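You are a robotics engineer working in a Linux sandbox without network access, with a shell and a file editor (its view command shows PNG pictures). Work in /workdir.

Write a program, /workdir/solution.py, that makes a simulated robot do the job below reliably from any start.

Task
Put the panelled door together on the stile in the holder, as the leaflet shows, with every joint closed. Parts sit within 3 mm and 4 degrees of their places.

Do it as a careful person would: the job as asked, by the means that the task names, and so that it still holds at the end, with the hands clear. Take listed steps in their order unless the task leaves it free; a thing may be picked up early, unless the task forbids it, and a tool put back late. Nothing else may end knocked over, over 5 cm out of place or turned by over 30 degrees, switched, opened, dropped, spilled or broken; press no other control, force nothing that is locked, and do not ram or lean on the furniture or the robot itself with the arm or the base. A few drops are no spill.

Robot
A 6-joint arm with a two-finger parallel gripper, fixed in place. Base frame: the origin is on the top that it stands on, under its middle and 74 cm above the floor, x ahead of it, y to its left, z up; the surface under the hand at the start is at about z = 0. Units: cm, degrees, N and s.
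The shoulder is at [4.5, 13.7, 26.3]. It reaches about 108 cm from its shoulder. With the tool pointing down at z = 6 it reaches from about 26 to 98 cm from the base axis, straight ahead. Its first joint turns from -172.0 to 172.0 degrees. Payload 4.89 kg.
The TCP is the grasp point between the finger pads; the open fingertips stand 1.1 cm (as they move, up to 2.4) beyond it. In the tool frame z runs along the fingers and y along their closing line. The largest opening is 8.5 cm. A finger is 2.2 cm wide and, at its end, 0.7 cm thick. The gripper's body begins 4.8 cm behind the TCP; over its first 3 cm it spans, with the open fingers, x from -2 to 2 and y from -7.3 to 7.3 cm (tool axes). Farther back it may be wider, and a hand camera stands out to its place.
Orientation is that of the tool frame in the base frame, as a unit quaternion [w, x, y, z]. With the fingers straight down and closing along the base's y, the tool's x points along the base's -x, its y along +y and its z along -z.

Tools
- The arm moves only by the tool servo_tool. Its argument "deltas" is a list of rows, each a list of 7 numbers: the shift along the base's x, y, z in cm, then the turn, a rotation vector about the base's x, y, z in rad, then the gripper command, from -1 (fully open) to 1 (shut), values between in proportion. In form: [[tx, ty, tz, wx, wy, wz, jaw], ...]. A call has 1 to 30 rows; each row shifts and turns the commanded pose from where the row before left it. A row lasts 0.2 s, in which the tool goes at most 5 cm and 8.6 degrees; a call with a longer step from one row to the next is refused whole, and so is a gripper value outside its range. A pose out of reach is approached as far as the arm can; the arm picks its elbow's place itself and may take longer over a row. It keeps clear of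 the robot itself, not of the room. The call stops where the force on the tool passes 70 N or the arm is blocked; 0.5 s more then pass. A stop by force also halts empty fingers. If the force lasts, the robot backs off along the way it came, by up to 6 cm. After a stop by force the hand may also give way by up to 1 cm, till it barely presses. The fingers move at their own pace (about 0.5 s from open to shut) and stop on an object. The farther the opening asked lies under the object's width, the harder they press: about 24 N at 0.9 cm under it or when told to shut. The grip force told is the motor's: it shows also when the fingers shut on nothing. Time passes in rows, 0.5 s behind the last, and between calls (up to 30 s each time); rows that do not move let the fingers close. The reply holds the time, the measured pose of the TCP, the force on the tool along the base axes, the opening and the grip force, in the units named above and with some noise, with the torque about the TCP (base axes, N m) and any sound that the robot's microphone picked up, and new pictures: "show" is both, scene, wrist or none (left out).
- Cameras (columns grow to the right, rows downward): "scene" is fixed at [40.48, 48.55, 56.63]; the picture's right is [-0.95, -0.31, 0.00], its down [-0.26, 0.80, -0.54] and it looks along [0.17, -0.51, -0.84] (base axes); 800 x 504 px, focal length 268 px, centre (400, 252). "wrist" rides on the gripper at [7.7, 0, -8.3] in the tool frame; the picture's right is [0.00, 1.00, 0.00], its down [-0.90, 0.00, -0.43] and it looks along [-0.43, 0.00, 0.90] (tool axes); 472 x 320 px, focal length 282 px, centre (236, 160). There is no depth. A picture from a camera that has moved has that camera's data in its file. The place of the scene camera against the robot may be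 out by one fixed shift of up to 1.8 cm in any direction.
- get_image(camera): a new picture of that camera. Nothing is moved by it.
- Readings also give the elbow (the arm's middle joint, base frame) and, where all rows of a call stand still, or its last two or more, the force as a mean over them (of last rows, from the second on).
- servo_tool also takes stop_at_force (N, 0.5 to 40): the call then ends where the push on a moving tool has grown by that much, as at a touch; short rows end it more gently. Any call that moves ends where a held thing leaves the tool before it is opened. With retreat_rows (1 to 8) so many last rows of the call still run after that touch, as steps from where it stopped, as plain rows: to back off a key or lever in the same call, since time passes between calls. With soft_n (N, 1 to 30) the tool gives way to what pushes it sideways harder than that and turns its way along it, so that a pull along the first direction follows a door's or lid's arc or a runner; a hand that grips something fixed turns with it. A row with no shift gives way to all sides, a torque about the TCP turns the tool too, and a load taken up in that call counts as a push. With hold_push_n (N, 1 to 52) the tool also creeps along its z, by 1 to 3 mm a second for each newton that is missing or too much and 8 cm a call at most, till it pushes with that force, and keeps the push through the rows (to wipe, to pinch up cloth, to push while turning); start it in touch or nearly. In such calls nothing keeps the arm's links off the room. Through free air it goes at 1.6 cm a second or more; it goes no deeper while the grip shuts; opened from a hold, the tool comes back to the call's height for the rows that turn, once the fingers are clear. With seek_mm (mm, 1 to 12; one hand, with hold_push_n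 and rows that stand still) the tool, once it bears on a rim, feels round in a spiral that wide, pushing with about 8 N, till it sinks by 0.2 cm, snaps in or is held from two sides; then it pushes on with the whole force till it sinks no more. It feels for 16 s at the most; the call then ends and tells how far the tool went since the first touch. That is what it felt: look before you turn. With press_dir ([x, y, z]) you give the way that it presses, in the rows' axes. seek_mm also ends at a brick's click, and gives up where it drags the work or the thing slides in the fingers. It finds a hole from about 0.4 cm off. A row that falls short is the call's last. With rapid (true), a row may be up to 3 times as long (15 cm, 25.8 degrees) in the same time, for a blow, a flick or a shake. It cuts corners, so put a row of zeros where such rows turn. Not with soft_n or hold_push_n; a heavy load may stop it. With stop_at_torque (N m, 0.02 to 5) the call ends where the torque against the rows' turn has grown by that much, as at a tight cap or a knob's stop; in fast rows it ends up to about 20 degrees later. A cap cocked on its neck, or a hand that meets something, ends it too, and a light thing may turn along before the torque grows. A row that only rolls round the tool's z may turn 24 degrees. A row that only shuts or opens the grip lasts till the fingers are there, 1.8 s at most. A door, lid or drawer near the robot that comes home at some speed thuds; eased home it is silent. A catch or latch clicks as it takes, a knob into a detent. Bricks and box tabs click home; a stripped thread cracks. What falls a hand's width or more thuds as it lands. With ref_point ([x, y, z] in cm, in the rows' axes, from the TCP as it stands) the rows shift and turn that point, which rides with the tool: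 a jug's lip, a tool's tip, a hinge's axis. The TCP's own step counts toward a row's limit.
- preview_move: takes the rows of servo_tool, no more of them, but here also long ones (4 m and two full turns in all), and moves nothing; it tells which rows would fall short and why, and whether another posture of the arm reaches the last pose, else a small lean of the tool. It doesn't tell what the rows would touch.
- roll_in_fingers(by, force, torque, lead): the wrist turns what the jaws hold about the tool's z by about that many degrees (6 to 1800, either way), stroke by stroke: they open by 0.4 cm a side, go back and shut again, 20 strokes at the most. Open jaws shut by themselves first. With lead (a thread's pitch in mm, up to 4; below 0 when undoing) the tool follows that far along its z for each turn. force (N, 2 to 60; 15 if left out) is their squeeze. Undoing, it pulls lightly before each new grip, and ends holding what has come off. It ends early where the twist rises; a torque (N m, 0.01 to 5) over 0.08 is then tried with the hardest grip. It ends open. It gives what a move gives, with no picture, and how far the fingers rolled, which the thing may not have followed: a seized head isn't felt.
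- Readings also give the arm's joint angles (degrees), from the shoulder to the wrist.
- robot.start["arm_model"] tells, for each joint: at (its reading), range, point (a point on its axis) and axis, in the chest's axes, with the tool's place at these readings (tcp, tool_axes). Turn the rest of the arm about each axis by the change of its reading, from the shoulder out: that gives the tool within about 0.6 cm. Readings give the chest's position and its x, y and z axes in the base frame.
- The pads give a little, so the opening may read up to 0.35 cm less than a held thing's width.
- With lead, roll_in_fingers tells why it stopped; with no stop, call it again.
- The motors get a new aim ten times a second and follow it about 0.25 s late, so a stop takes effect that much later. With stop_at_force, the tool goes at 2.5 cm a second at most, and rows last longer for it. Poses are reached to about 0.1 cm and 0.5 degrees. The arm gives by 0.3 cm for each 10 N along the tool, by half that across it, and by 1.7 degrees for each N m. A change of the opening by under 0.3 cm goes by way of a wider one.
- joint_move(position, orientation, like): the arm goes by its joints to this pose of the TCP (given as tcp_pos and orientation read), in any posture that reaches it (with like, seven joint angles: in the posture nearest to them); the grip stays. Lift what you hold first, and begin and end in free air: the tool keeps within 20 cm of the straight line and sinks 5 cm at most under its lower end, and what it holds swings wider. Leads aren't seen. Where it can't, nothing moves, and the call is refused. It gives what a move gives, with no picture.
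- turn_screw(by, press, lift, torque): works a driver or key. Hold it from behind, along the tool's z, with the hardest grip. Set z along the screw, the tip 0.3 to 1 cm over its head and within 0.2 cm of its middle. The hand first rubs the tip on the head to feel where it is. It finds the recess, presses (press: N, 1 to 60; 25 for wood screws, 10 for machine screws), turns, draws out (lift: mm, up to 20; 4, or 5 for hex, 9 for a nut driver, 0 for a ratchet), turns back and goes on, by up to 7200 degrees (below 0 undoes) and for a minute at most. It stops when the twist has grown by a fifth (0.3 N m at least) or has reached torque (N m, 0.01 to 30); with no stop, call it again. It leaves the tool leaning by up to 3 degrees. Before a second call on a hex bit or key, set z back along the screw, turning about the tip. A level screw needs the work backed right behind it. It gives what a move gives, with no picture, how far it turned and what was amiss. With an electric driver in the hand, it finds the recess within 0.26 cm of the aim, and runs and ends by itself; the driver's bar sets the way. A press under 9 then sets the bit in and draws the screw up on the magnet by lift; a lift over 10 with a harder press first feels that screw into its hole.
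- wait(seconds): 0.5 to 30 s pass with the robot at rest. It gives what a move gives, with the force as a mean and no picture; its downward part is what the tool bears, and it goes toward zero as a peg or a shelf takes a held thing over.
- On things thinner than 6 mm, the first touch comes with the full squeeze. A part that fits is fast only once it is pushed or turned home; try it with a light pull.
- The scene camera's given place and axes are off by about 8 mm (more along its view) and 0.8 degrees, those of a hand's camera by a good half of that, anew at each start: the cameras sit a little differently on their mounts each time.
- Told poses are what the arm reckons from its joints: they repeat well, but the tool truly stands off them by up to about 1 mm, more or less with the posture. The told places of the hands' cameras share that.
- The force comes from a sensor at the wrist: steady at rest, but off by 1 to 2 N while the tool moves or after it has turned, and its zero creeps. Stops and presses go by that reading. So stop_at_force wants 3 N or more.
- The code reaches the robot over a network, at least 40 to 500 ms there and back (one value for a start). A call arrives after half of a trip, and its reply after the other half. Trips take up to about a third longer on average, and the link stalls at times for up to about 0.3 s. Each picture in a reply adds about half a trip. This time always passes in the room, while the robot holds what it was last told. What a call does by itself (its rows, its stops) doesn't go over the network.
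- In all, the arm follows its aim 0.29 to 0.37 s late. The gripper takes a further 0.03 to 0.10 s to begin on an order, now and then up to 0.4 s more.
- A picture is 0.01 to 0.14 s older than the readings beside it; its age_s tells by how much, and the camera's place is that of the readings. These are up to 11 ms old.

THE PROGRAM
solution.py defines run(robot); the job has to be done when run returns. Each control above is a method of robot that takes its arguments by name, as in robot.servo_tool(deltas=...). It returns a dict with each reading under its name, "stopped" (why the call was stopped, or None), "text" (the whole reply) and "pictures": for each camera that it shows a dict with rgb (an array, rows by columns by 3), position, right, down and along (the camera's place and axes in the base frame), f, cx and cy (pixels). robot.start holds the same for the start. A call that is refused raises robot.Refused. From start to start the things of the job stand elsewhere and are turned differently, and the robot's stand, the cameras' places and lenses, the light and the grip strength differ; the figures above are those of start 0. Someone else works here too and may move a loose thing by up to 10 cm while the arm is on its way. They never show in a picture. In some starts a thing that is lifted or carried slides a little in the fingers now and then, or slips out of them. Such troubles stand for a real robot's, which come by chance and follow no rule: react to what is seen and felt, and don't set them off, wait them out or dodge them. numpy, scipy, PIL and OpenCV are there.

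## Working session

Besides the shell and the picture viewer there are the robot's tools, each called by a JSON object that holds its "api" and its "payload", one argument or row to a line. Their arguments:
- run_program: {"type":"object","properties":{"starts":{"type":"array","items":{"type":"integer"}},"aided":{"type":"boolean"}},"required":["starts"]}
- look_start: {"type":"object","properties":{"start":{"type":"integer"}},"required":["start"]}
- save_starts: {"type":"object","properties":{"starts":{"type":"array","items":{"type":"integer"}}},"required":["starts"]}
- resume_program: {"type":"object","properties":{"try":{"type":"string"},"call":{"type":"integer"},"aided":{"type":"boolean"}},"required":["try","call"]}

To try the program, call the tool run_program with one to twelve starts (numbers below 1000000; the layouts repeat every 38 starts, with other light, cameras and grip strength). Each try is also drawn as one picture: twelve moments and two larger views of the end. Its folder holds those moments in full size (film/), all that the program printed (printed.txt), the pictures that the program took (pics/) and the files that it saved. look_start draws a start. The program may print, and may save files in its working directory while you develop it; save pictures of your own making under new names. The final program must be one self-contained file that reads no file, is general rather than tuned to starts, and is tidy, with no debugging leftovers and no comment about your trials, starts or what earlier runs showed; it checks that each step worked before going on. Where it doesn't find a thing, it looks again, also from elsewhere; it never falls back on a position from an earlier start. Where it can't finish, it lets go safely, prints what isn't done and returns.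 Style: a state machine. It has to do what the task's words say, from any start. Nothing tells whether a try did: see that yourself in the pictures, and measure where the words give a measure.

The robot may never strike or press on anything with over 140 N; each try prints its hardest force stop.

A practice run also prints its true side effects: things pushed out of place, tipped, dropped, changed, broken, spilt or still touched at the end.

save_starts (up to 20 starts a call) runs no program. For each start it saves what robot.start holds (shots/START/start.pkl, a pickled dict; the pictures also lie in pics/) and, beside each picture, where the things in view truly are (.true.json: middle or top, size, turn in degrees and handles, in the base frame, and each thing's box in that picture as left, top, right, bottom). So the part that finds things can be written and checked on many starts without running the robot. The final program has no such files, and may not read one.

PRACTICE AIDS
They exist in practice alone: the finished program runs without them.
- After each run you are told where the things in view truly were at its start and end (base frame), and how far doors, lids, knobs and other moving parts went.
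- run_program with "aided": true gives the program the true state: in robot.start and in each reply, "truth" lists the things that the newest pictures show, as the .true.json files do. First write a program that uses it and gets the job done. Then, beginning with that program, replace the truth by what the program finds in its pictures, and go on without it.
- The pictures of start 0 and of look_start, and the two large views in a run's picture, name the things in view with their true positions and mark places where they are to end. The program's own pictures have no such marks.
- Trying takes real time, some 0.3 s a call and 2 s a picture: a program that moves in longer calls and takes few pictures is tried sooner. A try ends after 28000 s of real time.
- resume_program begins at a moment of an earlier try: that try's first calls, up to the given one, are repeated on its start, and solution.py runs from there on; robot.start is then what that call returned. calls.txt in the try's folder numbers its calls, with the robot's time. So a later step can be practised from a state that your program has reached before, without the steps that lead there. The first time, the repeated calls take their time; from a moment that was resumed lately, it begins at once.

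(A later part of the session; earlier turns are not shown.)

```bash
cd /workdir && cat src/h_hand.py src/k_rescue.py
```

```text
# ---------------------------------------------------------------------------------------------
# The hand: looking, taking, carrying and letting go
# ---------------------------------------------------------------------------------------------

APPROACH = 7.5
TRIED_COST, UNREACHED_COST = 1.5, 6  # added to a grasp that has failed once


@dataclass
class Grasp:
    """The tool's pose and the side that it comes from, in a part's frame; and the part's width between the fingers."""
    pose: np.ndarray
    side: np.ndarray
    width: float
    cost: float

    @property
    def opening(self):
        return max(self.width + 1.0, 3.0)


@dataclass
class Plan:
    """How a part is taken and where it is set, with the arm's posture at both places."""
    grasp: Grasp
    goal: np.ndarray
    taking: int
    setting: int
    cost: float


def grasps_for(part, depths, leans, shifts):
    """Grasps from above across a part, the hand leaning along its length; the earlier choices are preferred."""
    up, length = part.up, UP if part.shape is RAIL else EX
    width = 2 * max(abs(np.cross(up, length) @ solid.half) for solid in part.shape.boxes)
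    result = []
    for choices in itertools.product(enumerate(depths), enumerate(leans), enumerate(shifts)) if 0 < width < 5 else ():
        ranks, (depth, lean, shift) = zip(*choices)
        cos, sin, _ = heading(lean)
        height = part.half_height - depth + fingertip(width) * cos + 1.1 * abs(sin)
        cost = sum(ranks) + 9 * ranks[0] + (shift / 3) ** 2
        for ahead in (length, -length):
            place = height * up + shift * length - 1.3 * sin * ahead
            result.append(Grasp(pose(axes_from(sin * ahead - cos * up, ahead), place), up, width, cost))
    return result


def pressing(point, up, ahead, lean, gap):
    """The tool pose in which the fingertips' lowest edge is at a point, with the hand leaning by so many degrees."""
    cos, sin, _ = heading(lean)
    return pose(axes_from(sin * ahead - cos * up, ahead), point) @ pose(place=(1.1 * np.sign(lean), 0, -fingertip(gap)))


class Hand:
    def __init__(self, robot, bench):
        self.robot, self.bench, self.arm = robot, bench, Arm(robot)
        self.mount = np.eye(4)
        self.held = None
        self.hold = np.eye(4)
        self.held_gap = 0.0
        self.tried = []

    def planner(self, gap=None, without=None, loaded=True):
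        load = self.held.shape.at(self.hold) if self.held and loaded else ()
        return Planner(self.arm.kinematics, self.bench.obstacles(without), self.arm.gap if gap is None else gap, load)

    def check(self, stopped):
        """Raises Trouble if the held part is gone or a move stopped short."""
        if self.held and abs(self.arm.gap - self.held_gap) > 0.5:
            name, self.held = self.held.shape.name, None
            raise Trouble(f"the {name} slipped out of the fingers")
        if stopped:
            raise Trouble(stopped)

    def go(self, goal, posture=1):
        """Takes the tool to a pose along a free path, which is planned afresh if the arm cannot follow it."""
        planner = self.planner()
        joints = planner.kinematics.solve(goal, posture)[0]
        for margin in (2.0, 3.5, 0.8):
            route = None if np.isnan(joints[0]) else planner.path(self.arm.joints, joints, margin)
            stopped = FELL_SHORT if route is None else self.arm.follow(route, pace=3.5 if self.held else 4.2)
            if stopped != FELL_SHORT:
                break
        self.check(stopped)

    def slide(self, goal, pace=1.5, **options):
        """A straight move that must not meet anything."""
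        self.check(self.arm.line(goal, pace, **options))

    def shift(self, by, pace=1.5, **options):
        self.slide(shifted(self.arm.aim, by), pace, **options)

    def touch(self, shift, force, pace=0.12):
        """A slow straight move that ends at a touch. Returns whether there was one."""
        touched = self.arm.touch(shift, force, pace)
        self.check(None)
        return touched

    def settle(self, goal):
        """Goes to a near pose in free air, and trims the command till the readings agree with it."""
        self.slide(goal, rest=1)
        for _ in range(2):
            error = step_between(self.arm.tool, goal)
            if np.linalg.norm(error[:3]) > 1 or np.linalg.norm(error[3:]) > 0.05:
                raise Trouble(FELL_SHORT)
            if np.linalg.norm(error[:3]) < 0.03 and np.linalg.norm(error[3:]) < 0.002:
                break
            self.slide(stepped(self.arm.aim, error), rest=1)

    def picture(self):
        tool, gap = self.arm.tool, self.arm.gap
        fingers = [box([0, side * (gap / 2 + 1), fingertip(gap) - 5], [1.2, 1, 5.1]).placed(tool) for side in (1, -1)]
        return View(self.robot.get_image(camera="wrist")["pictures"]["wrist"], self.mount, fingers)

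    def look(self, points, eyes):
        """A wrist picture of all the points, from the first of the camera places that the arm can take, or None."""
        points = np.asarray(points, float)
        aims = np.array(list(itertools.product(range(0, 360, 15), (0, -10, 10, -18, 18), (0, -14, 14))))
        turns = Rotation.from_euler("ZXY", aims, degrees=True).as_matrix()
        self.arm.open_to(FULL_GAP)
        planner = self.planner()
        for eye in eyes:
            cameras = np.tile(pose(place=eye), (len(aims), 1, 1))
            cameras[:, :3, :3] = axes_from(points.mean(0) - eye, heading(7)) @ turns
            local = np.einsum("nji,kj->nki", cameras[:, :3, :3], points - eye)
            x, y = np.abs(local[..., 0] / local[..., 2]), local[..., 1] / local[..., 2]
            framed = ((x < 0.8) & (np.abs(y) < 0.53) & ((y < 0.17) | (x < 0.29))).all(1)
            if not framed.any():
                continue
            tools = cameras[framed] @ inverse(CAMERA_IN_TOOL)
            joints, room = planner.rate(tools)
            cost = travel(self.arm.joints, joints) + np.abs(aims[framed, 1:]).sum(1) - 6 * np.minimum(room, 4)
            for index in sorted(np.flatnonzero(room > 1.5), key=cost.__getitem__)[:2]:
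                if planner.path(self.arm.joints, joints[index]) is not None:
                    self.go(tools[index])
                    return self.picture()
        return None

    def plan_transfer(self, part, grasps, goals, stroke, start=None):
        """The best Plan to take a part and to lower it over a stroke (from, to) above one of the goals, or None."""
        if not grasps:
            return None
        planner = self.planner(grasps[0].opening, without=part)
        start = part.pose if start is None else start
        picks = np.array([start @ grasp.pose for grasp in grasps])
        pick_joints, pick_room = planner.rate_strokes(picks, [APPROACH * UP, APPROACH * start[:3, :3] @ grasps[0].side])
        options = [(index, goal) for index in np.flatnonzero(pick_room >= 0) for goal in goals]
        if not options:
            return None
        chosen = [index for index, _ in options]
        places = np.array([shifted(goal, stroke[1] * UP) @ grasps[index].pose for index, goal in options])
        joints, room = planner.rate_strokes(places, [(stroke[0] - stroke[1]) * UP, -5 * places[:, :3, 2]])
        cost = np.array([grasps[index].cost for index in chosen]) + travel(pick_joints[chosen], joints) / 60
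        cost += strain(joints) + strain(pick_joints[chosen])
        for tried, extra in self.tried:
            cost += extra * (np.abs(picks[chosen] - tried)[:, :3] * [1, 1, 1, 0.01] < 0.1).all((1, 2))
        cost[(room < 0) | (places[:, 2, 2] > 0.05)] = np.inf
        best = cost.argmin()
        index, goal = options[best]
        plan = Plan(grasps[index], goal, np.sign(pick_joints[index, 4]), np.sign(joints[best, 4]), cost[best])
        return plan if np.isfinite(plan.cost) else None

    def take(self, part, plan):
        """Looks once more at a lying part from just above, grips it and lifts it."""
        grasp, lying = plan.grasp, part.shape in LIES and not part.askew
        up = part.pose[:3, :3] @ grasp.side
        above = shifted(part.pose @ grasp.pose, APPROACH * up)
        roomy = self.planner(FULL_GAP).rate(above, plan.taking)[1][0] > 1.5
        self.arm.open_to(FULL_GAP if lying and roomy else grasp.opening)
        self.tried.append((above, UNREACHED_COST))
        self.go(above, plan.taking)
        self.tried[-1] = (above, TRIED_COST)
        if lying:
            self.confirm(part, self.picture())
        goal = part.pose @ grasp.pose
        wide = part.askew and self.planner(grasp.opening + 2, part).rate(goal, plan.taking)[1][0] > 0
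        self.arm.open_to(grasp.opening + 2 * wide)
        self.settle(shifted(goal, (2.5 if part.shape in LIES else 6) * up))
        self.shift(np.dot(goal[:3, 3] - self.arm.tool[:3, 3], up) * up, pace=0.3, stop_at_force=6)
        self.grip(part, grasp)

    def confirm(self, part, view):
        """Measures a part again in a picture; it must still be about where it was."""
        frame, support, _ = fit([view], part.shape, part.pose, screens=self.bench.solids(part))
        debug("look at", part.shape.name, support, step_between(part.pose, frame) * [1, 1, 1, 57, 57, 57])
        if support < (0.68 if part.shape is RAIL else 0.5):
            raise Trouble(f"the {part.shape.name} is no longer where it was seen")
        part.pose = frame

    def grip(self, part, grasp):
        """Shuts the fingers on the part between them and lifts it."""
        self.arm.open_to(grasp.width + 0.1)
        self.arm.open_to(0)
        debug("gripped", self.arm.gap)
        if not -0.5 < self.arm.gap - grasp.width < 0.25:
            raise Trouble(f"the fingers did not close on the {part.shape.name}")
        error = step_between(inverse(grasp.pose), inverse(self.arm.tool) @ part.pose)
        self.hold = stepped(inverse(grasp.pose), error * [1, 0, 1, 0, 1, 0])
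        self.held, self.held_gap = part, self.arm.gap
        self.bench.loose.remove(part)
        self.shift(2 * UP, pace=0.5)
        self.shift((APPROACH - 2) * UP)

    @property
    def carried(self):
        """The pose of the held part."""
        return self.arm.tool @ self.hold

    def tool_for(self, frame):
        """The tool pose that gives the held part this pose."""
        return frame @ inverse(self.hold)

    def lay(self, frame):
        """Sets the held part down on the bench or in the rack."""
        tool = self.tool_for(frame)
        joints, _ = self.planner(loaded=False).rate_strokes(tool[None], [APPROACH * UP])
        self.go(shifted(tool, APPROACH * UP), -1 if joints[0, 4] < 0 else 1)
        self.settle(shifted(tool, 3.5 * UP))
        self.touch(-5 * UP, 5, pace=0.2)
        self.release(APPROACH)

    def release(self, back=5.0):
        """Opens the fingers a little and draws them back along their length."""
        self.held = None
        self.arm.open_to(self.held_gap + 1.2)
        self.slide(self.arm.aim @ pose(place=-back * UP), pace=1.0)


# ---------------------------------------------------------------------------------------------
# Getting at parts that lie badly
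# ---------------------------------------------------------------------------------------------

ANY_GRASP = {RAIL: ((1.75, 0.8), to_and_fro(15, 3), to_and_fro(2.3, 2)),
             STILE: ((1.75, 0.8), to_and_fro(15, 3), to_and_fro(2.6, 3))}
DRAG_GAP, SCOOP_GAP, SCOOP_SLOPE = 7.5, 5.5, 60


def length_of(part):
    return EX if part.shape is STILE else UP


class Rescuer:
    def __init__(self, hand):
        self.hand, self.arm, self.bench = hand, hand.arm, hand.bench

    def relay(self, part, useful=lambda spot: True, roll=0):
        """Takes a rail or stile to an open spot within easy reach; rolled by 45 degrees, it comes to lie flat there.

        Returns whether there was a way to do so.
        """
        def awkwardness(spot):
            pointing = abs(spot[:3, :3] @ length_of(part) @ level(spot[:3, 3]))
            return abs(np.linalg.norm(spot[:2, 3]) - 55) / 10 - 2 * pointing + np.linalg.norm(spot[:3, 3] - part.place) / 30

        grasps = grasps_for(part, *ANY_GRASP[part.shape])
        spots = [spot for spot in self.bench.free_spots(part, 4, 180) if remoteness(spot, part.pose) > 8]
        for spot in sorted(spots, key=awkwardness)[:80]:
            goal = spot @ pose(rotation(length_of(part), roll))
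            plan = self.hand.plan_transfer(part, grasps, [goal], (APPROACH, 0))
            if plan and useful(spot):
                self.hand.take(part, plan)
                self.hand.lay(goal)
                return True
        return False

    def upend(self, stile, goals, stroke):
        """A stile goes into the holder only if it is gripped across its thickness, so a flat one is first stood on
        its end. Returns the Plan to set it from there, or None."""
        hand, leaning = self.hand, ((1.75,), (45, 52, 38), (0,))
        across_width, across_thickness = grasps_for(stile, *leaning), grasps_for(Part(STILE, np.eye(4)), *leaning)
        ends = [self.bench.free_spots(Part(STILE, stile.pose @ pose(rotation(UP, way))), 3, 180) for way in (90, -90)]
        for spot in itertools.islice(itertools.chain(*zip(*ends)), 500):
            first = hand.plan_transfer(stile, across_width, [spot], (APPROACH, 0))
            second = first and hand.plan_transfer(stile, across_thickness, goals, stroke, spot)
            if second:
                hand.take(stile, first)
                hand.lay(spot)
                stile.pose, stile.askew = spot, True
                self.bench.loose.append(stile)
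                return second
        return None

    def drag(self, part, goal):
        """Presses on a part with the fingertips and draws it over the bench. Returns whether there was a way to do so."""
        hand, arm, start = self.hand, self.arm, self.bench.resting(part, part.place)
        planner, across = hand.planner(DRAG_GAP, without=part), np.cross(part.up, length_of(part))
        way = [shifted(frame, (part.place[2] - start[2, 3]) * UP) for frame in [start] + between(start, goal, 2)]
        way = np.array([shifted(way[0], 5 * UP), *way, goal, shifted(goal, 6 * UP)])
        for posture, lean, ahead in itertools.product((1, -1), to_and_fro(15, 3), (across, -across)):
            tools = way @ pressing(part.half_height * part.up, part.up, ahead, lean, DRAG_GAP)
            joints, room = planner.rate(tools, posture)
            if room.min() > 0.3 and np.abs(np.diff(joints, axis=0)).max() < 45:
                arm.open_to(DRAG_GAP)
                hand.go(tools[0], posture)
                hand.touch(-7 * UP, 3, pace=0.2)
                arm.wipe(tools[-2], 6)
                arm.line(shifted(arm.aim, 2 * UP), pace=0.5)
                hand.shift(5 * UP)
                return True
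        return False

    def drag_clear(self, part):
        """Draws a part into the open; one that is askew may brush past things. Returns whether there was a way to do so."""
        spots = [spot for spot in self.bench.free_spots(part, 3, 15) if remoteness(spot, part.pose) > 5]
        ways = sorted([(self.bench.hindrance(part, part.pose, spot), spot) for spot in spots[:120]], key=lambda way: way[0])
        return any(self.drag(part, spot) for hindrance, spot in ways[:60] if hindrance <= 6 * part.askew)

    def scoop_way(self, spot, grasp):
        """Tool poses that wedge the lower finger under a panel at a backstop and tilt it up; and the tilted pose."""
        out = spot[:3, 2]
        foot = spot[:3, 3] - (PANEL_HEIGHT / 2 + BACKSTOP_GAP) * out - 0.7 * UP

        def at(radius, slope):
            return foot + radius * heading(slope)[:2] @ [out, UP]

        tilted = pose(axes_from(at(1, SCOOP_SLOPE) - foot, spot[:3, 0]), at(PANEL_HEIGHT / 2 + 0.25, SCOOP_SLOPE))
        last = tilted @ grasp.pose
        tip = apply(last, [-1.1 * np.sign(last[2, 0].round(2)), np.copysign(SCOOP_GAP / 2, -last[2, 1]), fingertip(SCOOP_GAP)])
        tip -= np.dot(tip - foot, spot[:3, 0]) * spot[:3, 0]
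        radius = np.linalg.norm(tip - foot)
        arc = np.linspace((PANEL_HEIGHT - 1.2, 1.7), (radius, np.degrees(np.arcsin((tip - foot)[2] / radius))), 40)
        return np.array([shifted(last, at(*place) - tip) for place in [(PANEL_HEIGHT + 4, 1.2), *arc]]), tilted

    def scoop(self, panel, spot, plan):
        hand, arm, (way, tilted) = self.hand, self.arm, self.scoop_way(spot, plan.grasp)
        arm.open_to(SCOOP_GAP)
        hand.go(shifted(way[0], 5 * UP), plan.taking)
        hand.settle(shifted(way[0], UP))
        hand.touch(-2 * UP, 3, pace=0.06)
        hand.shift(0.03 * UP)
        hand.touch(way[1, :3, 3] - way[0, :3, 3], 12, pace=0.15)
        hand.check(arm.send(between(arm.aim, way[6], 0.2) + list(way[7:])))
        panel.pose = tilted
        hand.grip(panel, plan.grasp)

    def ways_to_scoop(self, panel, goals, stroke):
        """For the nearest backstops: the panel's pose, its pose at the backstop and the Plan to set it from there."""
        planner = self.hand.planner(SCOOP_GAP, without=panel)
        grasps = grasps_for(Part(panel.shape, np.eye(4)), (5,), (0, 8, -8, 15, -15), (0,))
        starts = [panel.pose @ turn for turn in (np.eye(4), *HALF_TURN.values())]
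        pairs = [(min(starts, key=lambda start: remoteness(start, spot)), spot) for spot in self.bench.backstops(panel)]
        for start, spot in sorted(pairs, key=lambda pair: remoteness(*pair)):
            for grasp in grasps:
                way, tilted = self.scoop_way(spot, grasp)
                plan = self.hand.plan_transfer(panel, [grasp], goals, stroke, tilted)
                tools = [shifted(tool, 0.5 * UP) for tool in way[::4]] + [shifted(way[0], 5 * UP)]
                joints, room = planner.rate(tools, plan.taking if plan else 1)
                if plan and room.min() > 0 and np.ptp(joints, axis=0).max() < 90:
                    yield start, spot, plan
                    break

    def raise_panel(self, panel, goals, stroke):
        """A flat panel is too wide for the fingers. If it lies at a backstop, it is tilted up and gripped, and the
        Plan to set it is returned; else it is drawn toward one, if need be by way of an open spot."""
        ways = list(self.ways_to_scoop(panel, goals, stroke))
        for panel.pose, spot, plan in ways:
            debug("backstop", spot[:3, 3], remoteness(panel.pose, spot))
            if remoteness(panel.pose, spot) < 2.8:
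                self.scoop(panel, shifted(spot, apply(inverse(spot), panel.place)[0] * spot[:3, 0]), plan)
                return plan
            if not self.bench.hindrance(panel, panel.pose, spot) and self.drag(panel, spot):
                return None
        detours = itertools.product(self.bench.free_spots(panel, 1, 90)[:150], [spot for _, spot, _ in ways[::2]])
        for via, spot in sorted(detours, key=lambda pair: remoteness(panel.pose, pair[0]) + remoteness(*pair))[:400]:
            if not any(self.bench.hindrance(panel, *leg) for leg in ((panel.pose, via), (via, spot))) and self.drag(panel, via):
                return None
        if not self.drag_clear(panel):
            raise Trouble(f"the arm cannot get at the {panel.shape.name}")
        return None
```

```bash
cd /workdir && cat src/f_find.py src/i_survey.py
```

```text
# ---------------------------------------------------------------------------------------------
# Finding things in pictures
# ---------------------------------------------------------------------------------------------

FLAT = rotation(EX, 90)
LIES = {  # shape: (half size of the upper face, its height, the part's possible axes) for each way to lie
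    STILE: [((17.5, 2), 2, [FLAT]), ((17.5, 1), 4, [np.eye(3), rotation(EX, 180)])],
    RAIL: [((6, 2), 2, [rotation(UP, 90) @ FLAT]), ((6, 1), 4, [rotation(EY, -90)])],
}


def calibrate(views, tools, shape, frame):
    """How the wrist camera truly sits, and the holder's pose, from views of the holder and the open fingers."""
    riding, fingers = [view.relative_to(tool) for view, tool in zip(views, tools)], np.eye(4)
    for span in (1.1, 0.5):
        fingers = vote(riding, FINGERS, fingers, span * np.eye(6)[:3], reach=int(45 * span))
    mount = inverse(fingers @ riding[0].told) @ riding[0].told
    for reach in (14, 7, 3, 2, 2):
        for view in views + riding:
            view.camera = view.told @ mount
        holder = [Match(view, shape, frame, reach) for view in views]
        pads = [(Match(view, FINGERS, np.eye(4), min(reach, 3)), np.eye(4)) for view in riding]

        def errors(x):
            camera, moved = stepped(mount, x[:6]), stepped(frame, np.r_[x[6:9], 0, 0, x[9]])
            pairs = [(match, moved) for match in holder] + pads
            return np.concatenate([m.errors(at, m.view.told @ camera) for m, at in pairs] + [x])

        x = least_squares(errors, np.zeros(10), loss="cauchy", f_scale=reach / 5, max_nfev=15).x
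        mount, frame = stepped(mount, x[:6]), stepped(frame, np.r_[x[6:9], 0, 0, x[9]])
    return mount, frame


def best_first(found):
    return [thing for _, thing in sorted(found, key=lambda item: -item[0])]


def find_lying(view, shape, screens):
    """Poses of the parts of one shape that lie on the bench, the best borne out first."""
    found = []
    for half, height, ways in LIES[shape]:
        for score, top in find_rectangles(view, half, height, view.on_plane(view.centre, 0), 42):
            if score > 0.42 and all(solid.distance(top[:3, 3] - UP) > 0 for solid in screens):
                asides = (0, 0.7, -0.7, 1.4, -1.4) if half[1] < 2 else (0,)
                guesses = [top @ pose(axes, [0, aside, -height / 2]) for axes in ways for aside in asides]
                fits = [fit([view], shape, guess, reaches=(4, 2, 2), screens=screens) for guess in guesses]
                found += [(support + 0.03 * sides, frame) for frame, support, sides in fits if support > 0.8 and sides >= 4]
    return best_first(found)


def guess_leaning(views, shape, bench):
    """Rough poses of raised parts, each with the eye that saw it; those where the bench should be bare come first."""
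    guesses = []
    for view, (half, height, ways), tone in itertools.product(views, LIES[shape], (lightness, warmth)):
        for score, top in find_rectangles(view, half, height + 2, view.on_plane(view.centre, 0), 36, 10, tone=tone):
            behind = view.on_plane(view.project(apply(top, np.outer(np.linspace(-half[0], half[0], 9), EX))), 0)
            bare = view.shows(behind, bench.solids()).mean()
            if bench.carries(behind, 3).mean() > 0.5:
                guesses += [(score + 0.3 * bare, (top @ pose(axes, -height / 2 * UP), view.eye)) for axes in ways]
    return [(guess, eye) for guess, eye in best_first(guesses) if bench.room(Part(shape, guess)) > -1.3]


def find_leaning(views, shape, bench):
    """Poses of parts of one shape that lie anyhow, as on top of something, the best borne out first."""
    maps = [(view, np.where(view.open_pixels(()), lightness(view.rgb), np.nan)) for view in views]
    tried, found = [], []
    for guess, eye in guess_leaning(views, shape, bench):
        seeing = [pair for pair in maps if pair[0].frames(guess[:3, 3], 25)]
        if len(seeing) < 2 or len(tried) > 29 or any(remoteness(guess, other) < 2 for other in tried):
            continue
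        tried.append(guess)
        edges = shape.edges[shape.edges["facing"] @ guess[2, :3] > 0.7][::2]
        spans = np.diag([1.5, 1.5, 0, 0.35, 0.35, 0.1])
        spans[2, :3] = 2.5 * unit(eye - guess[:3, 3])
        frame, _ = search(seeing, lambda inside, outside: np.tanh(4 * (inside - outside)), edges, guess, spans)
        frame, support, sides = fit([view for view, _ in seeing], shape, frame, np.eye(6), (3, 2, 2), bench.solids())
        debug("leaning", shape.name, len(seeing), support, frame[:3, 3], frame[2, :3], sides)
        if support > 0.7 and sides >= 4:
            found.append((support + 0.02 * sides, frame))
    return best_first(found)


def tints(view, percentile):
    """The red, green and blue of a picture as multiples of its usual colour."""
    rgb = cv2.GaussianBlur(view.rgb, (0, 0), 1) + 4
    return np.moveaxis(rgb / np.percentile(rgb[::4, ::4], percentile, axis=(0, 1)), -1, 0)


def walnut(view):
    red, green, _ = tints(view, 50)
    return (red > 1.26 * green) & (green < 1.0) & (red > 0.25)


def paper(view):
    red, _, blue = tints(view, 40)
    return (blue > 1.45) & (blue > 0.85 * red)


def find_board(maps, half, start, spans, count=6000):
    """The pose of a thin rectangle that covers just the ones of the maps, and how well it does."""
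    edges = np.concatenate(outline(np.zeros(3), half[0] * EX, half[2] * UP))[2::4]
    return search(maps, lambda inside, outside: 1.5 * inside - 0.5 - 0.6 * (outside == 1), edges, start, spans, count)


def walnut_places(views, screens, height, allowed):
    """The middles of the patches of walnut colour that the screens do not explain, the largest first."""
    points = np.zeros((0, 3))
    for view in views:
        mask = (walnut(view) & view.open_pixels(screens)).astype(np.uint8)
        mask = cv2.morphologyEx(mask, cv2.MORPH_OPEN, np.ones((5, 5)))
        points = np.vstack([points, view.on_plane(np.argwhere(mask[::6, ::6])[:, ::-1] * 6, height)])
    points, places = points[allowed(points)], []
    while len(places) < 3 and len(points) > 5:
        crowd = max(KDTree(points).query_ball_point(points, 12), key=len)
        if len(crowd) > 5:
            places.append(points[crowd].mean(0))
        points = np.delete(points, crowd, axis=0)
    return places


def find_racked(views, shape, rack, screens):
    """The pose of a panel that stands in the rack, or None."""
    maps = [(view, 1.0 * (walnut(view) & view.open_pixels(screens))) for view in views]
    frame, score = find_board(maps, shape.boxes[0].half, shifted(rack, PANEL_IN_RACK * UP), ON_TABLE * [9, 9, 0, 0, 0, 1.6])
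    frame = vote(views, shape, frame, ON_TABLE * [1.2, 1.2, 0, 0, 0, 0.15], lit=False)
    frame, support, sides = fit(views, shape, frame, reaches=(2, 1.5), lit=False)
    debug("panel", shape.name, score, support, sides)
    return frame if score > 0.3 and support > 0.55 and sides >= 3 else None


def find_fallen(views, shapes, place, bench):
    """Pairs of shape and pose for a panel that lies or leans near a place, the best borne out first."""
    maps = [(view, np.where(walnut(view), np.where(view.open_pixels(bench.brown_things()), 1, 0.5),
                            np.where(view.open_pixels(bench.solids()), 0, np.nan))) for view in views]
    found = []
    for shape in shapes:
        frame, score = find_board(maps, shape.boxes[0].half, pose(FLAT, place + 3 * UP), np.diag([4, 4, 4, 1.2, 1.2, 1.6]), 40000)
        debug("fallen", shape.name, len(maps), score, frame[:3, 3], frame[2, :3])
        if score > 0.3 and frame[2, 3] > -0.5:
            found.append((score, (shape, frame)))
    return best_first(found)


def shows_groove(view, frame, outward, along, screens):
    """Whether a part's narrow face is banded by a groove; None if the picture leaves it in doubt."""
    across, offsets = np.cross(outward, along), np.r_[-0.65, np.linspace(-0.3, 0.3, 7), 0.65]
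    line = 2 * outward + np.outer(np.linspace(-5, 5, 25), along)
    line = line[view.shows(apply(frame, line - 0.8 * across), screens) & view.shows(apply(frame, line + 0.8 * across), screens)]
    if len(line) < 10:
        return None
    light = np.array([np.median(lightness(view.colours(apply(frame, line + offset * across)))) for offset in offsets])
    banding = np.ptp(light - np.interp(offsets, offsets[[0, -1]], light[[0, -1]]))
    debug("groove", frame[:3, 3], len(line), banding)
    return None if 0.17 < banding < 0.33 else bool(banding > 0.25)


def mortise_side(view, frame):
    """Above 0 if a stile's middle mortise shows at +x in its groove, below 0 if at -x.

    It may look darker or lighter than the groove's floor, so it is known by the sharp steps at its two ends.
    """
    eye, floor = apply(inverse(frame), view.eye), np.arange(-7, 7, 0.04)
    mouth = floor + (eye[0] - floor) * GROOVE_DEPTH / (eye[2] - 2 + GROOVE_DEPTH)
    grid = np.stack(np.broadcast_arrays(mouth, np.linspace(-0.1, 0.3, 5)[:, None] * np.sign(eye[1]), 2), -1)
    light = np.log(view.at(view.project(apply(frame, grid))).mean(-1) + 12)
    steps = 12.5 * (gaussian_filter1d(light, 5, order=1) - gaussian_filter1d(light, 20, order=1))
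    patch = np.sqrt(np.maximum(-(np.roll(steps, 29, 1) * np.roll(steps, -29, 1)).mean(0), 0))
    ahead, behind = (patch[np.abs(floor - x) < 0.6].max() for x in (MIDDLE_MORTISE, -MIDDLE_MORTISE))
    return ahead - behind


# ---------------------------------------------------------------------------------------------
# Surveying the bench and reading the parts
# ---------------------------------------------------------------------------------------------

PATCHES = [(0, -8), (30, 4), (0, 13), (-30, 4), (44, 18), (44, -8), (14, 26), (-22, 26), (-20, -22), (-44, -14), (-44, 16)]
GROOVE_SIGHTS = [(20, 15), (16, 17), (24, 14), (20, 20), (24, 24), (30, 22), (38, 24)]  # distance and slope


def corners(x0, x1, y0, y1, z=0.0):
    return [(x, y, z) for x in (x0, x1) for y in (y0, y1)]


def eyes_over(place, heights):
    """Camera places above a point: straight over it first, then more and more to a side."""
    offsets = [np.zeros(3)] + [reach * heading(angle) for reach in (5, 11, 18, 28) for angle in range(0, 360, 60)]
    return [place * [1, 1, 0] + offset + height * UP for offset in offsets for height in heights]


class Surveyor:
    def __init__(self, hand):
        self.hand, self.arm, self.bench = hand, hand.arm, hand.bench
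        self.random, self.sidestep = np.random.default_rng(0), np.zeros(2)

    def find_holder(self):
        """Finds the holder in the scene picture or, failing that, by turning the hand's camera all round."""
        self.hand.slide(shifted(self.arm.aim, max(40 - self.arm.aim[2, 3], 0) * UP), pace=4)
        lookout = self.arm.aim
        for turn in (None, 0, 65, 130, -65, -130, 180):
            self.bench.holder = None
            if turn is None:
                view = View(self.hand.robot.get_image(camera="scene")["pictures"]["scene"])
            else:
                goal = lookout @ pose(rotation(UP, turn))
                if self.hand.planner().rate(goal)[1][0] < 0:
                    continue
                self.hand.go(goal)
                view = self.hand.picture()
            for score, top in find_rectangles(view, (20, 3.6), HOLDER_TOP, np.zeros(3), 80, count=1, cell=0.5):
                debug("holder", turn, score)
                if score > 0.5 and self.measure_holder(shifted(top, -HOLDER_TOP * UP)):
                    return
        self.bench.holder = None
        raise Trouble("the holder was not found")

    def measure_holder(self, guess):
        """Confirms the holder from above, and measures it and the wrist camera from several sides."""
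        bench = self.bench
        bench.set_holder(guess)
        view = self.hand.look(bench.point(*corners(-25, 25, -10, 10)), eyes_over(guess[:3, 3], (42, 48)))
        found = find_rectangles(view, (20, 3.6), HOLDER_TOP, guess[:3, 3], 15, count=1) if view else []
        if not found or found[0][0] < 0.5:
            return False
        bench.set_holder(shifted(found[0][1], -HOLDER_TOP * UP))
        views, tools, first = [view], [self.arm.tool], self.arm.aim
        for rolls in ((80, 55, -130, 30), (-80, -55, 130, -30)):
            goals = [turned(first, view.camera[:3, 2], roll, view.eye) for roll in rolls]
            goals = [goal for goal, room in zip(goals, self.hand.planner().rate(goals)[1]) if room > 1.5]
            if goals:
                self.hand.go(goals[0])
                views.append(self.hand.picture())
                tools.append(self.arm.tool)
        for aside in bench.point((-28, 2, 0), (-10, 22, 0), (14, 20, 0), (28, 2, 0)):
            view = self.hand.look(bench.point(*corners(-21, 21, -5, 5, HOLDER_TOP)), eyes_over(aside, (36, 44)))
            if view:
                views.append(view)
                tools.append(self.arm.tool)
        self.hand.mount, frame = calibrate(views, tools, HOLDER, bench.holder)
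        bench.set_holder(frame)
        empty, filled = (fit(views, shape, frame, reaches=(2,))[1] for shape in (EMPTY_HOLDER, FILLED_HOLDER))
        debug("calibrated", len(views), frame[:3, 3], empty, filled, step_between(np.eye(4), self.hand.mount))
        if filled > empty:
            bench.fitted["first stile"] = Part(STILE, shifted(frame, SEAT * UP))
        return max(empty, filled) > 0.75

    def find_leaflet(self):
        """Looks along the back of the bench for the leaflet, which the arm has to keep off."""
        bench = self.bench
        for x in (22, -22, 0, 40, -40):
            points = bench.point(*corners(x - 24, x + 24, -32, -24), *corners(x - 24, x + 24, -32, -24, 27))
            view = self.hand.look(points, eyes_over(bench.point([0.6 * x, 12, 0])[0], (48, 55)))
            if view:
                behind = bench.holder @ pose(rotation(UP, 180), [x, -24, 0])
                page, score = find_board([(view, 1.0 * paper(view))], [21, 0, 14.85], behind @ LEAFLET_PAGE,
                                         ON_TABLE * [22, 22, 0, 0, 0, 0.5])
                debug("leaflet", page[:3, 3], score)
                if score > 0.45:
                    bench.leaflet = page @ inverse(LEAFLET_PAGE)
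                    return

    def survey(self):
        """Looks over the bench patch by patch, till all loose parts are found; if they are not, from elsewhere next time."""
        bench, views, examined = self.bench, [], []
        before = bench.loose
        if bench.rack is not None:
            self.look_in_rack()
        bench.loose, bench.surveyed = [part for part in bench.loose if part not in before], False
        for count, (x, y) in enumerate(PATCHES + self.sidestep, 1):
            view = self.hand.look(bench.point(*corners(x - 26, x + 26, y - 14, y + 14)),
                                  eyes_over(bench.point([x * 0.8, max(y, 0), 0])[0], (50, 55)))
            if view:
                views.append(view)
                self.note_lying(view, before)
            if count >= 4:
                bench.loose = [part for part in bench.loose if part.shape in PANELS or self.agree(views, part)]
                if bench.rack is None:
                    self.find_rack(views)
                else:
                    self.note_fallen(views, examined)
                if not any(bench.missing(shape) for shape in KIT):
                    break
        else:
            self.sidestep = self.random.uniform(-6, 6, 2)
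        for shape in filter(bench.missing, LIES):
            self.note([self.as_fallen(shape, frame) for frame in find_leaning(views, shape, bench)])
        debug("parts", *[(part.shape.name, part.place.round(1).tolist()) for part in bench.loose])
        bench.surveyed = True

    def note(self, parts):
        """Adds parts that are still missing, if there is room for them where they seem to be."""
        for part in parts:
            if self.bench.missing(part.shape) and self.bench.room(part) > -0.7:
                self.bench.loose.append(part)

    def as_fallen(self, shape, frame):
        """The part that was seen in this pose: it rests on the bench, or is askew if it is higher than that."""
        resting = self.bench.resting(Part(shape, frame), frame[:3, 3])
        return Part(shape, frame, askew=True) if frame[2, 3] > resting[2, 3] + 0.5 else Part(shape, resting)

    def note_lying(self, view, before):
        """Adds the lying parts that a picture shows; one that has not moved keeps what was read of it."""
        for shape in filter(self.bench.missing, LIES):
            for frame in find_lying(view, shape, self.bench.solids()):
                frame[2, 3] += self.bench.holder[2, 3]
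                core = apply(frame, shape.boxes[0].spheres()[:, :3])
                same = [part for part in before if part.shape is shape and part.boxes[0].distance(core).max() < -0.7]
                self.note(same[:1] or [Part(shape, frame)])

    def agree(self, views, part):
        """Whether all the pictures together bear out a part that was found in one of them."""
        support = fit(views, part.shape, part.pose, reaches=(3, 2), screens=self.bench.solids(part))[1]
        debug("agree", part.shape.name, support)
        return support > 0.6

    def find_rack(self, views):
        """Follows up the walnut colour in the pictures till it has led to the panels in their rack."""
        bench = self.bench
        for place in walnut_places(views, bench.solids(), PANEL_IN_RACK, lambda points: bench.carries(points, (10, 18))):
            bench.rack = pose(bench.holder[:3, :3], [*place[:2], bench.holder[2, 3]])
            if self.look_in_rack():
                return
            bench.rack = None

    def note_fallen(self, views, examined):
        """Looks from several sides at each patch of walnut colour that is not yet examined, while a panel is missing."""
        bench = self.bench
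        for place in walnut_places(views, bench.brown_things(), 2, bench.carries):
            shapes = list(filter(bench.missing, PANELS))
            if shapes and all(np.linalg.norm(place - other) > 6 for other in examined):
                examined.append(place)
                eyes = [eyes_over(place + 14 * heading(angle), (38, 45)) for angle in range(0, 360, 90)]
                close = list(filter(None, [self.hand.look(place + corners(-12, 12, -12, 12), side) for side in eyes]))
                if len(close) > 1:
                    self.note([self.as_fallen(*found) for found in find_fallen(close, shapes, place - UP, bench)])

    def look_in_rack(self):
        """Looks down into the rack, where the panels show apart from each other. Returns whether any are there."""
        bench, views = self.bench, []
        bench.loose = [part for part in bench.loose if part.shape in LIES or part.lies_flat or part.askew]
        known = len(bench.loose)
        for asides in ((5, -5), (8, -8)):
            if any(bench.missing(shape) for shape in PANELS):
                views += filter(None, [self.hand.look(apply(bench.rack, corners(-9, 9, -6, 6, 15)),
                                                      eyes_over(apply(bench.rack, aside * EY), (41, 46))) for aside in asides])
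            for shape in filter(bench.missing, PANELS if views else ()):
                frame = find_racked(views, shape, bench.rack, [solid for part in bench.loose[known:] for solid in part.boxes])
                bench.loose += [] if frame is None else [Part(shape, frame)]
        if len(bench.loose) == known + 2:
            bench.rack[:2, 3] = (bench.loose[-1].place + bench.loose[-2].place)[:2] / 2
        return len(bench.loose) > known

    def look_at(self, part, points, eyes):
        """A picture of a part, which must still be where it was; None if the camera cannot get there."""
        view = self.hand.look(apply(part.pose, points), eyes)
        if view is not None:
            self.hand.confirm(part, view)
        return view

    def is_grooved(self, rail, side):
        """Whether an edge of a rail has a groove; None if it cannot be seen."""
        normal, length, screens = side * rail.pose[:3, 0], rail.pose[:3, 2], self.bench.solids(rail)
        if normal[2] < -0.5:
            return None
        points = np.array([2.05 * side * EX + z * UP for z in np.linspace(-4.5, 4.5, 7)])
        low = apply(rail.pose, points) - 0.8 * UP * rail.lies_flat
        for slopes in np.radians([(45, 38), (30, 52)]) * rail.lies_flat:
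            eyes = [rail.place + distance * (np.sin(slope) * normal + np.cos(slope) * UP) + aside * length
                    for slope in slopes for aside in (0, 8, -8) for distance in (21, 17, 26)]
            eyes = [eye for eye in eyes if not any(solid.hides(low, eye).sum() > 2 for solid in screens)]
            view = self.look_at(rail, points * [1, 1, 1.7], eyes)
            grooved = view and shows_groove(view, rail.pose, side * EX, UP, screens)
            if grooved is not None:
                return grooved
        return None

    def read_rails(self):
        """Finds out which edges of the loose rails are grooved, and turns their frames so that +x is one of them."""
        rails = self.bench.loose_of(RAIL)
        edges = [(rail, side) for rail in rails for side in (1, -1)]
        edges.sort(key=lambda edge: (edge[1] * np.dot(edge[0].pose[:3, 0], edge[0].place) > 0, np.linalg.norm(edge[0].place)))
        for rail, side in edges:
            self.deduce_grooves(rails)
            if side not in rail.grooves:
                grooved = self.is_grooved(rail, side)
                if grooved is not None:
                    rail.grooves[side] = grooved
        self.deduce_grooves(rails)
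        for rail in rails:
            if rail.read and not rail.grooves[1]:
                rail.pose, rail.grooves = rail.pose @ HALF_TURN["y"], {1: True, -1: False}
        return rails

    def deduce_grooves(self, rails):
        """Every rail has a groove, and just one of the three has two."""
        plain = sum(False in rail.grooves.values() for rail in rails)
        twin_known = "middle rail" in self.bench.fitted or any(sum(rail.grooves.values()) == 2 for rail in rails)
        for rail in rails:
            if len(rail.grooves) == 1:
                (side, grooved), = rail.grooves.items()
                if not grooved or twin_known or plain == 2:
                    rail.grooves[-side] = not (grooved and twin_known)
            rail.read = len(rail.grooves) == 2

    def read_stile(self, stile):
        """Finds out which way round a stile is, then measures it in a picture that shows both its ends."""
        stile.read = stile.read or self.orient_stile(stile)
        ends = [(x, y, z) for x in (-19, 19) for y in (-1, 1) for z in (-2, 2)]
        self.look_at(stile, ends, eyes_over(stile.place, (31, 36, 44)))

    def orient_stile(self, stile):
        """Turns a stile's frame so that the groove is at +z and the middle mortise at +x. Returns whether it could."""
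        if np.dot(stile.pose[:3, 2], self.bench.holder[:3, 1] + UP) < 0:
            stile.pose = stile.pose @ HALF_TURN["y"]
        for _ in range(1 + stile.lies_flat):
            evidence, middle = 0.0, stile.place
            for count, shift in enumerate(to_and_fro(1.5, 3)[:6]):
                length, _, normal = stile.pose[:3, :3].T
                eyes = [stile.place + distance * heading(slope * stile.lies_flat)[:2] @ [normal, UP] + (shift + aside) * length
                        for distance, slope in GROOVE_SIGHTS[count % 3:] for aside in to_and_fro(5, 2)]
                mouth = apply(stile.pose, [(-5, 0, 2.1), (5, 0, 2.1)])
                eyes = [eye for eye in eyes if not any(s.hides(mouth, eye).any() for s in self.bench.solids(stile))]
                view = self.look_at(stile, [(x, 0, 2) for x in range(-7, 8, 2)], eyes)
                if not (view and shows_groove(view, stile.pose, UP, EX, self.bench.solids(stile))):
                    break
                stile.pose = shifted(stile.pose, np.dot(middle - stile.place, length) * length)
                evidence += mortise_side(view, stile.pose)
                debug("mortise", evidence, stile.pose[:3, 0])
                if abs(evidence) > 0.22:
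                    stile.pose = stile.pose if evidence > 0 else stile.pose @ HALF_TURN["z"]
                    return True
            if stile.lies_flat:
                stile.pose = stile.pose @ HALF_TURN["y"]
        return False
```

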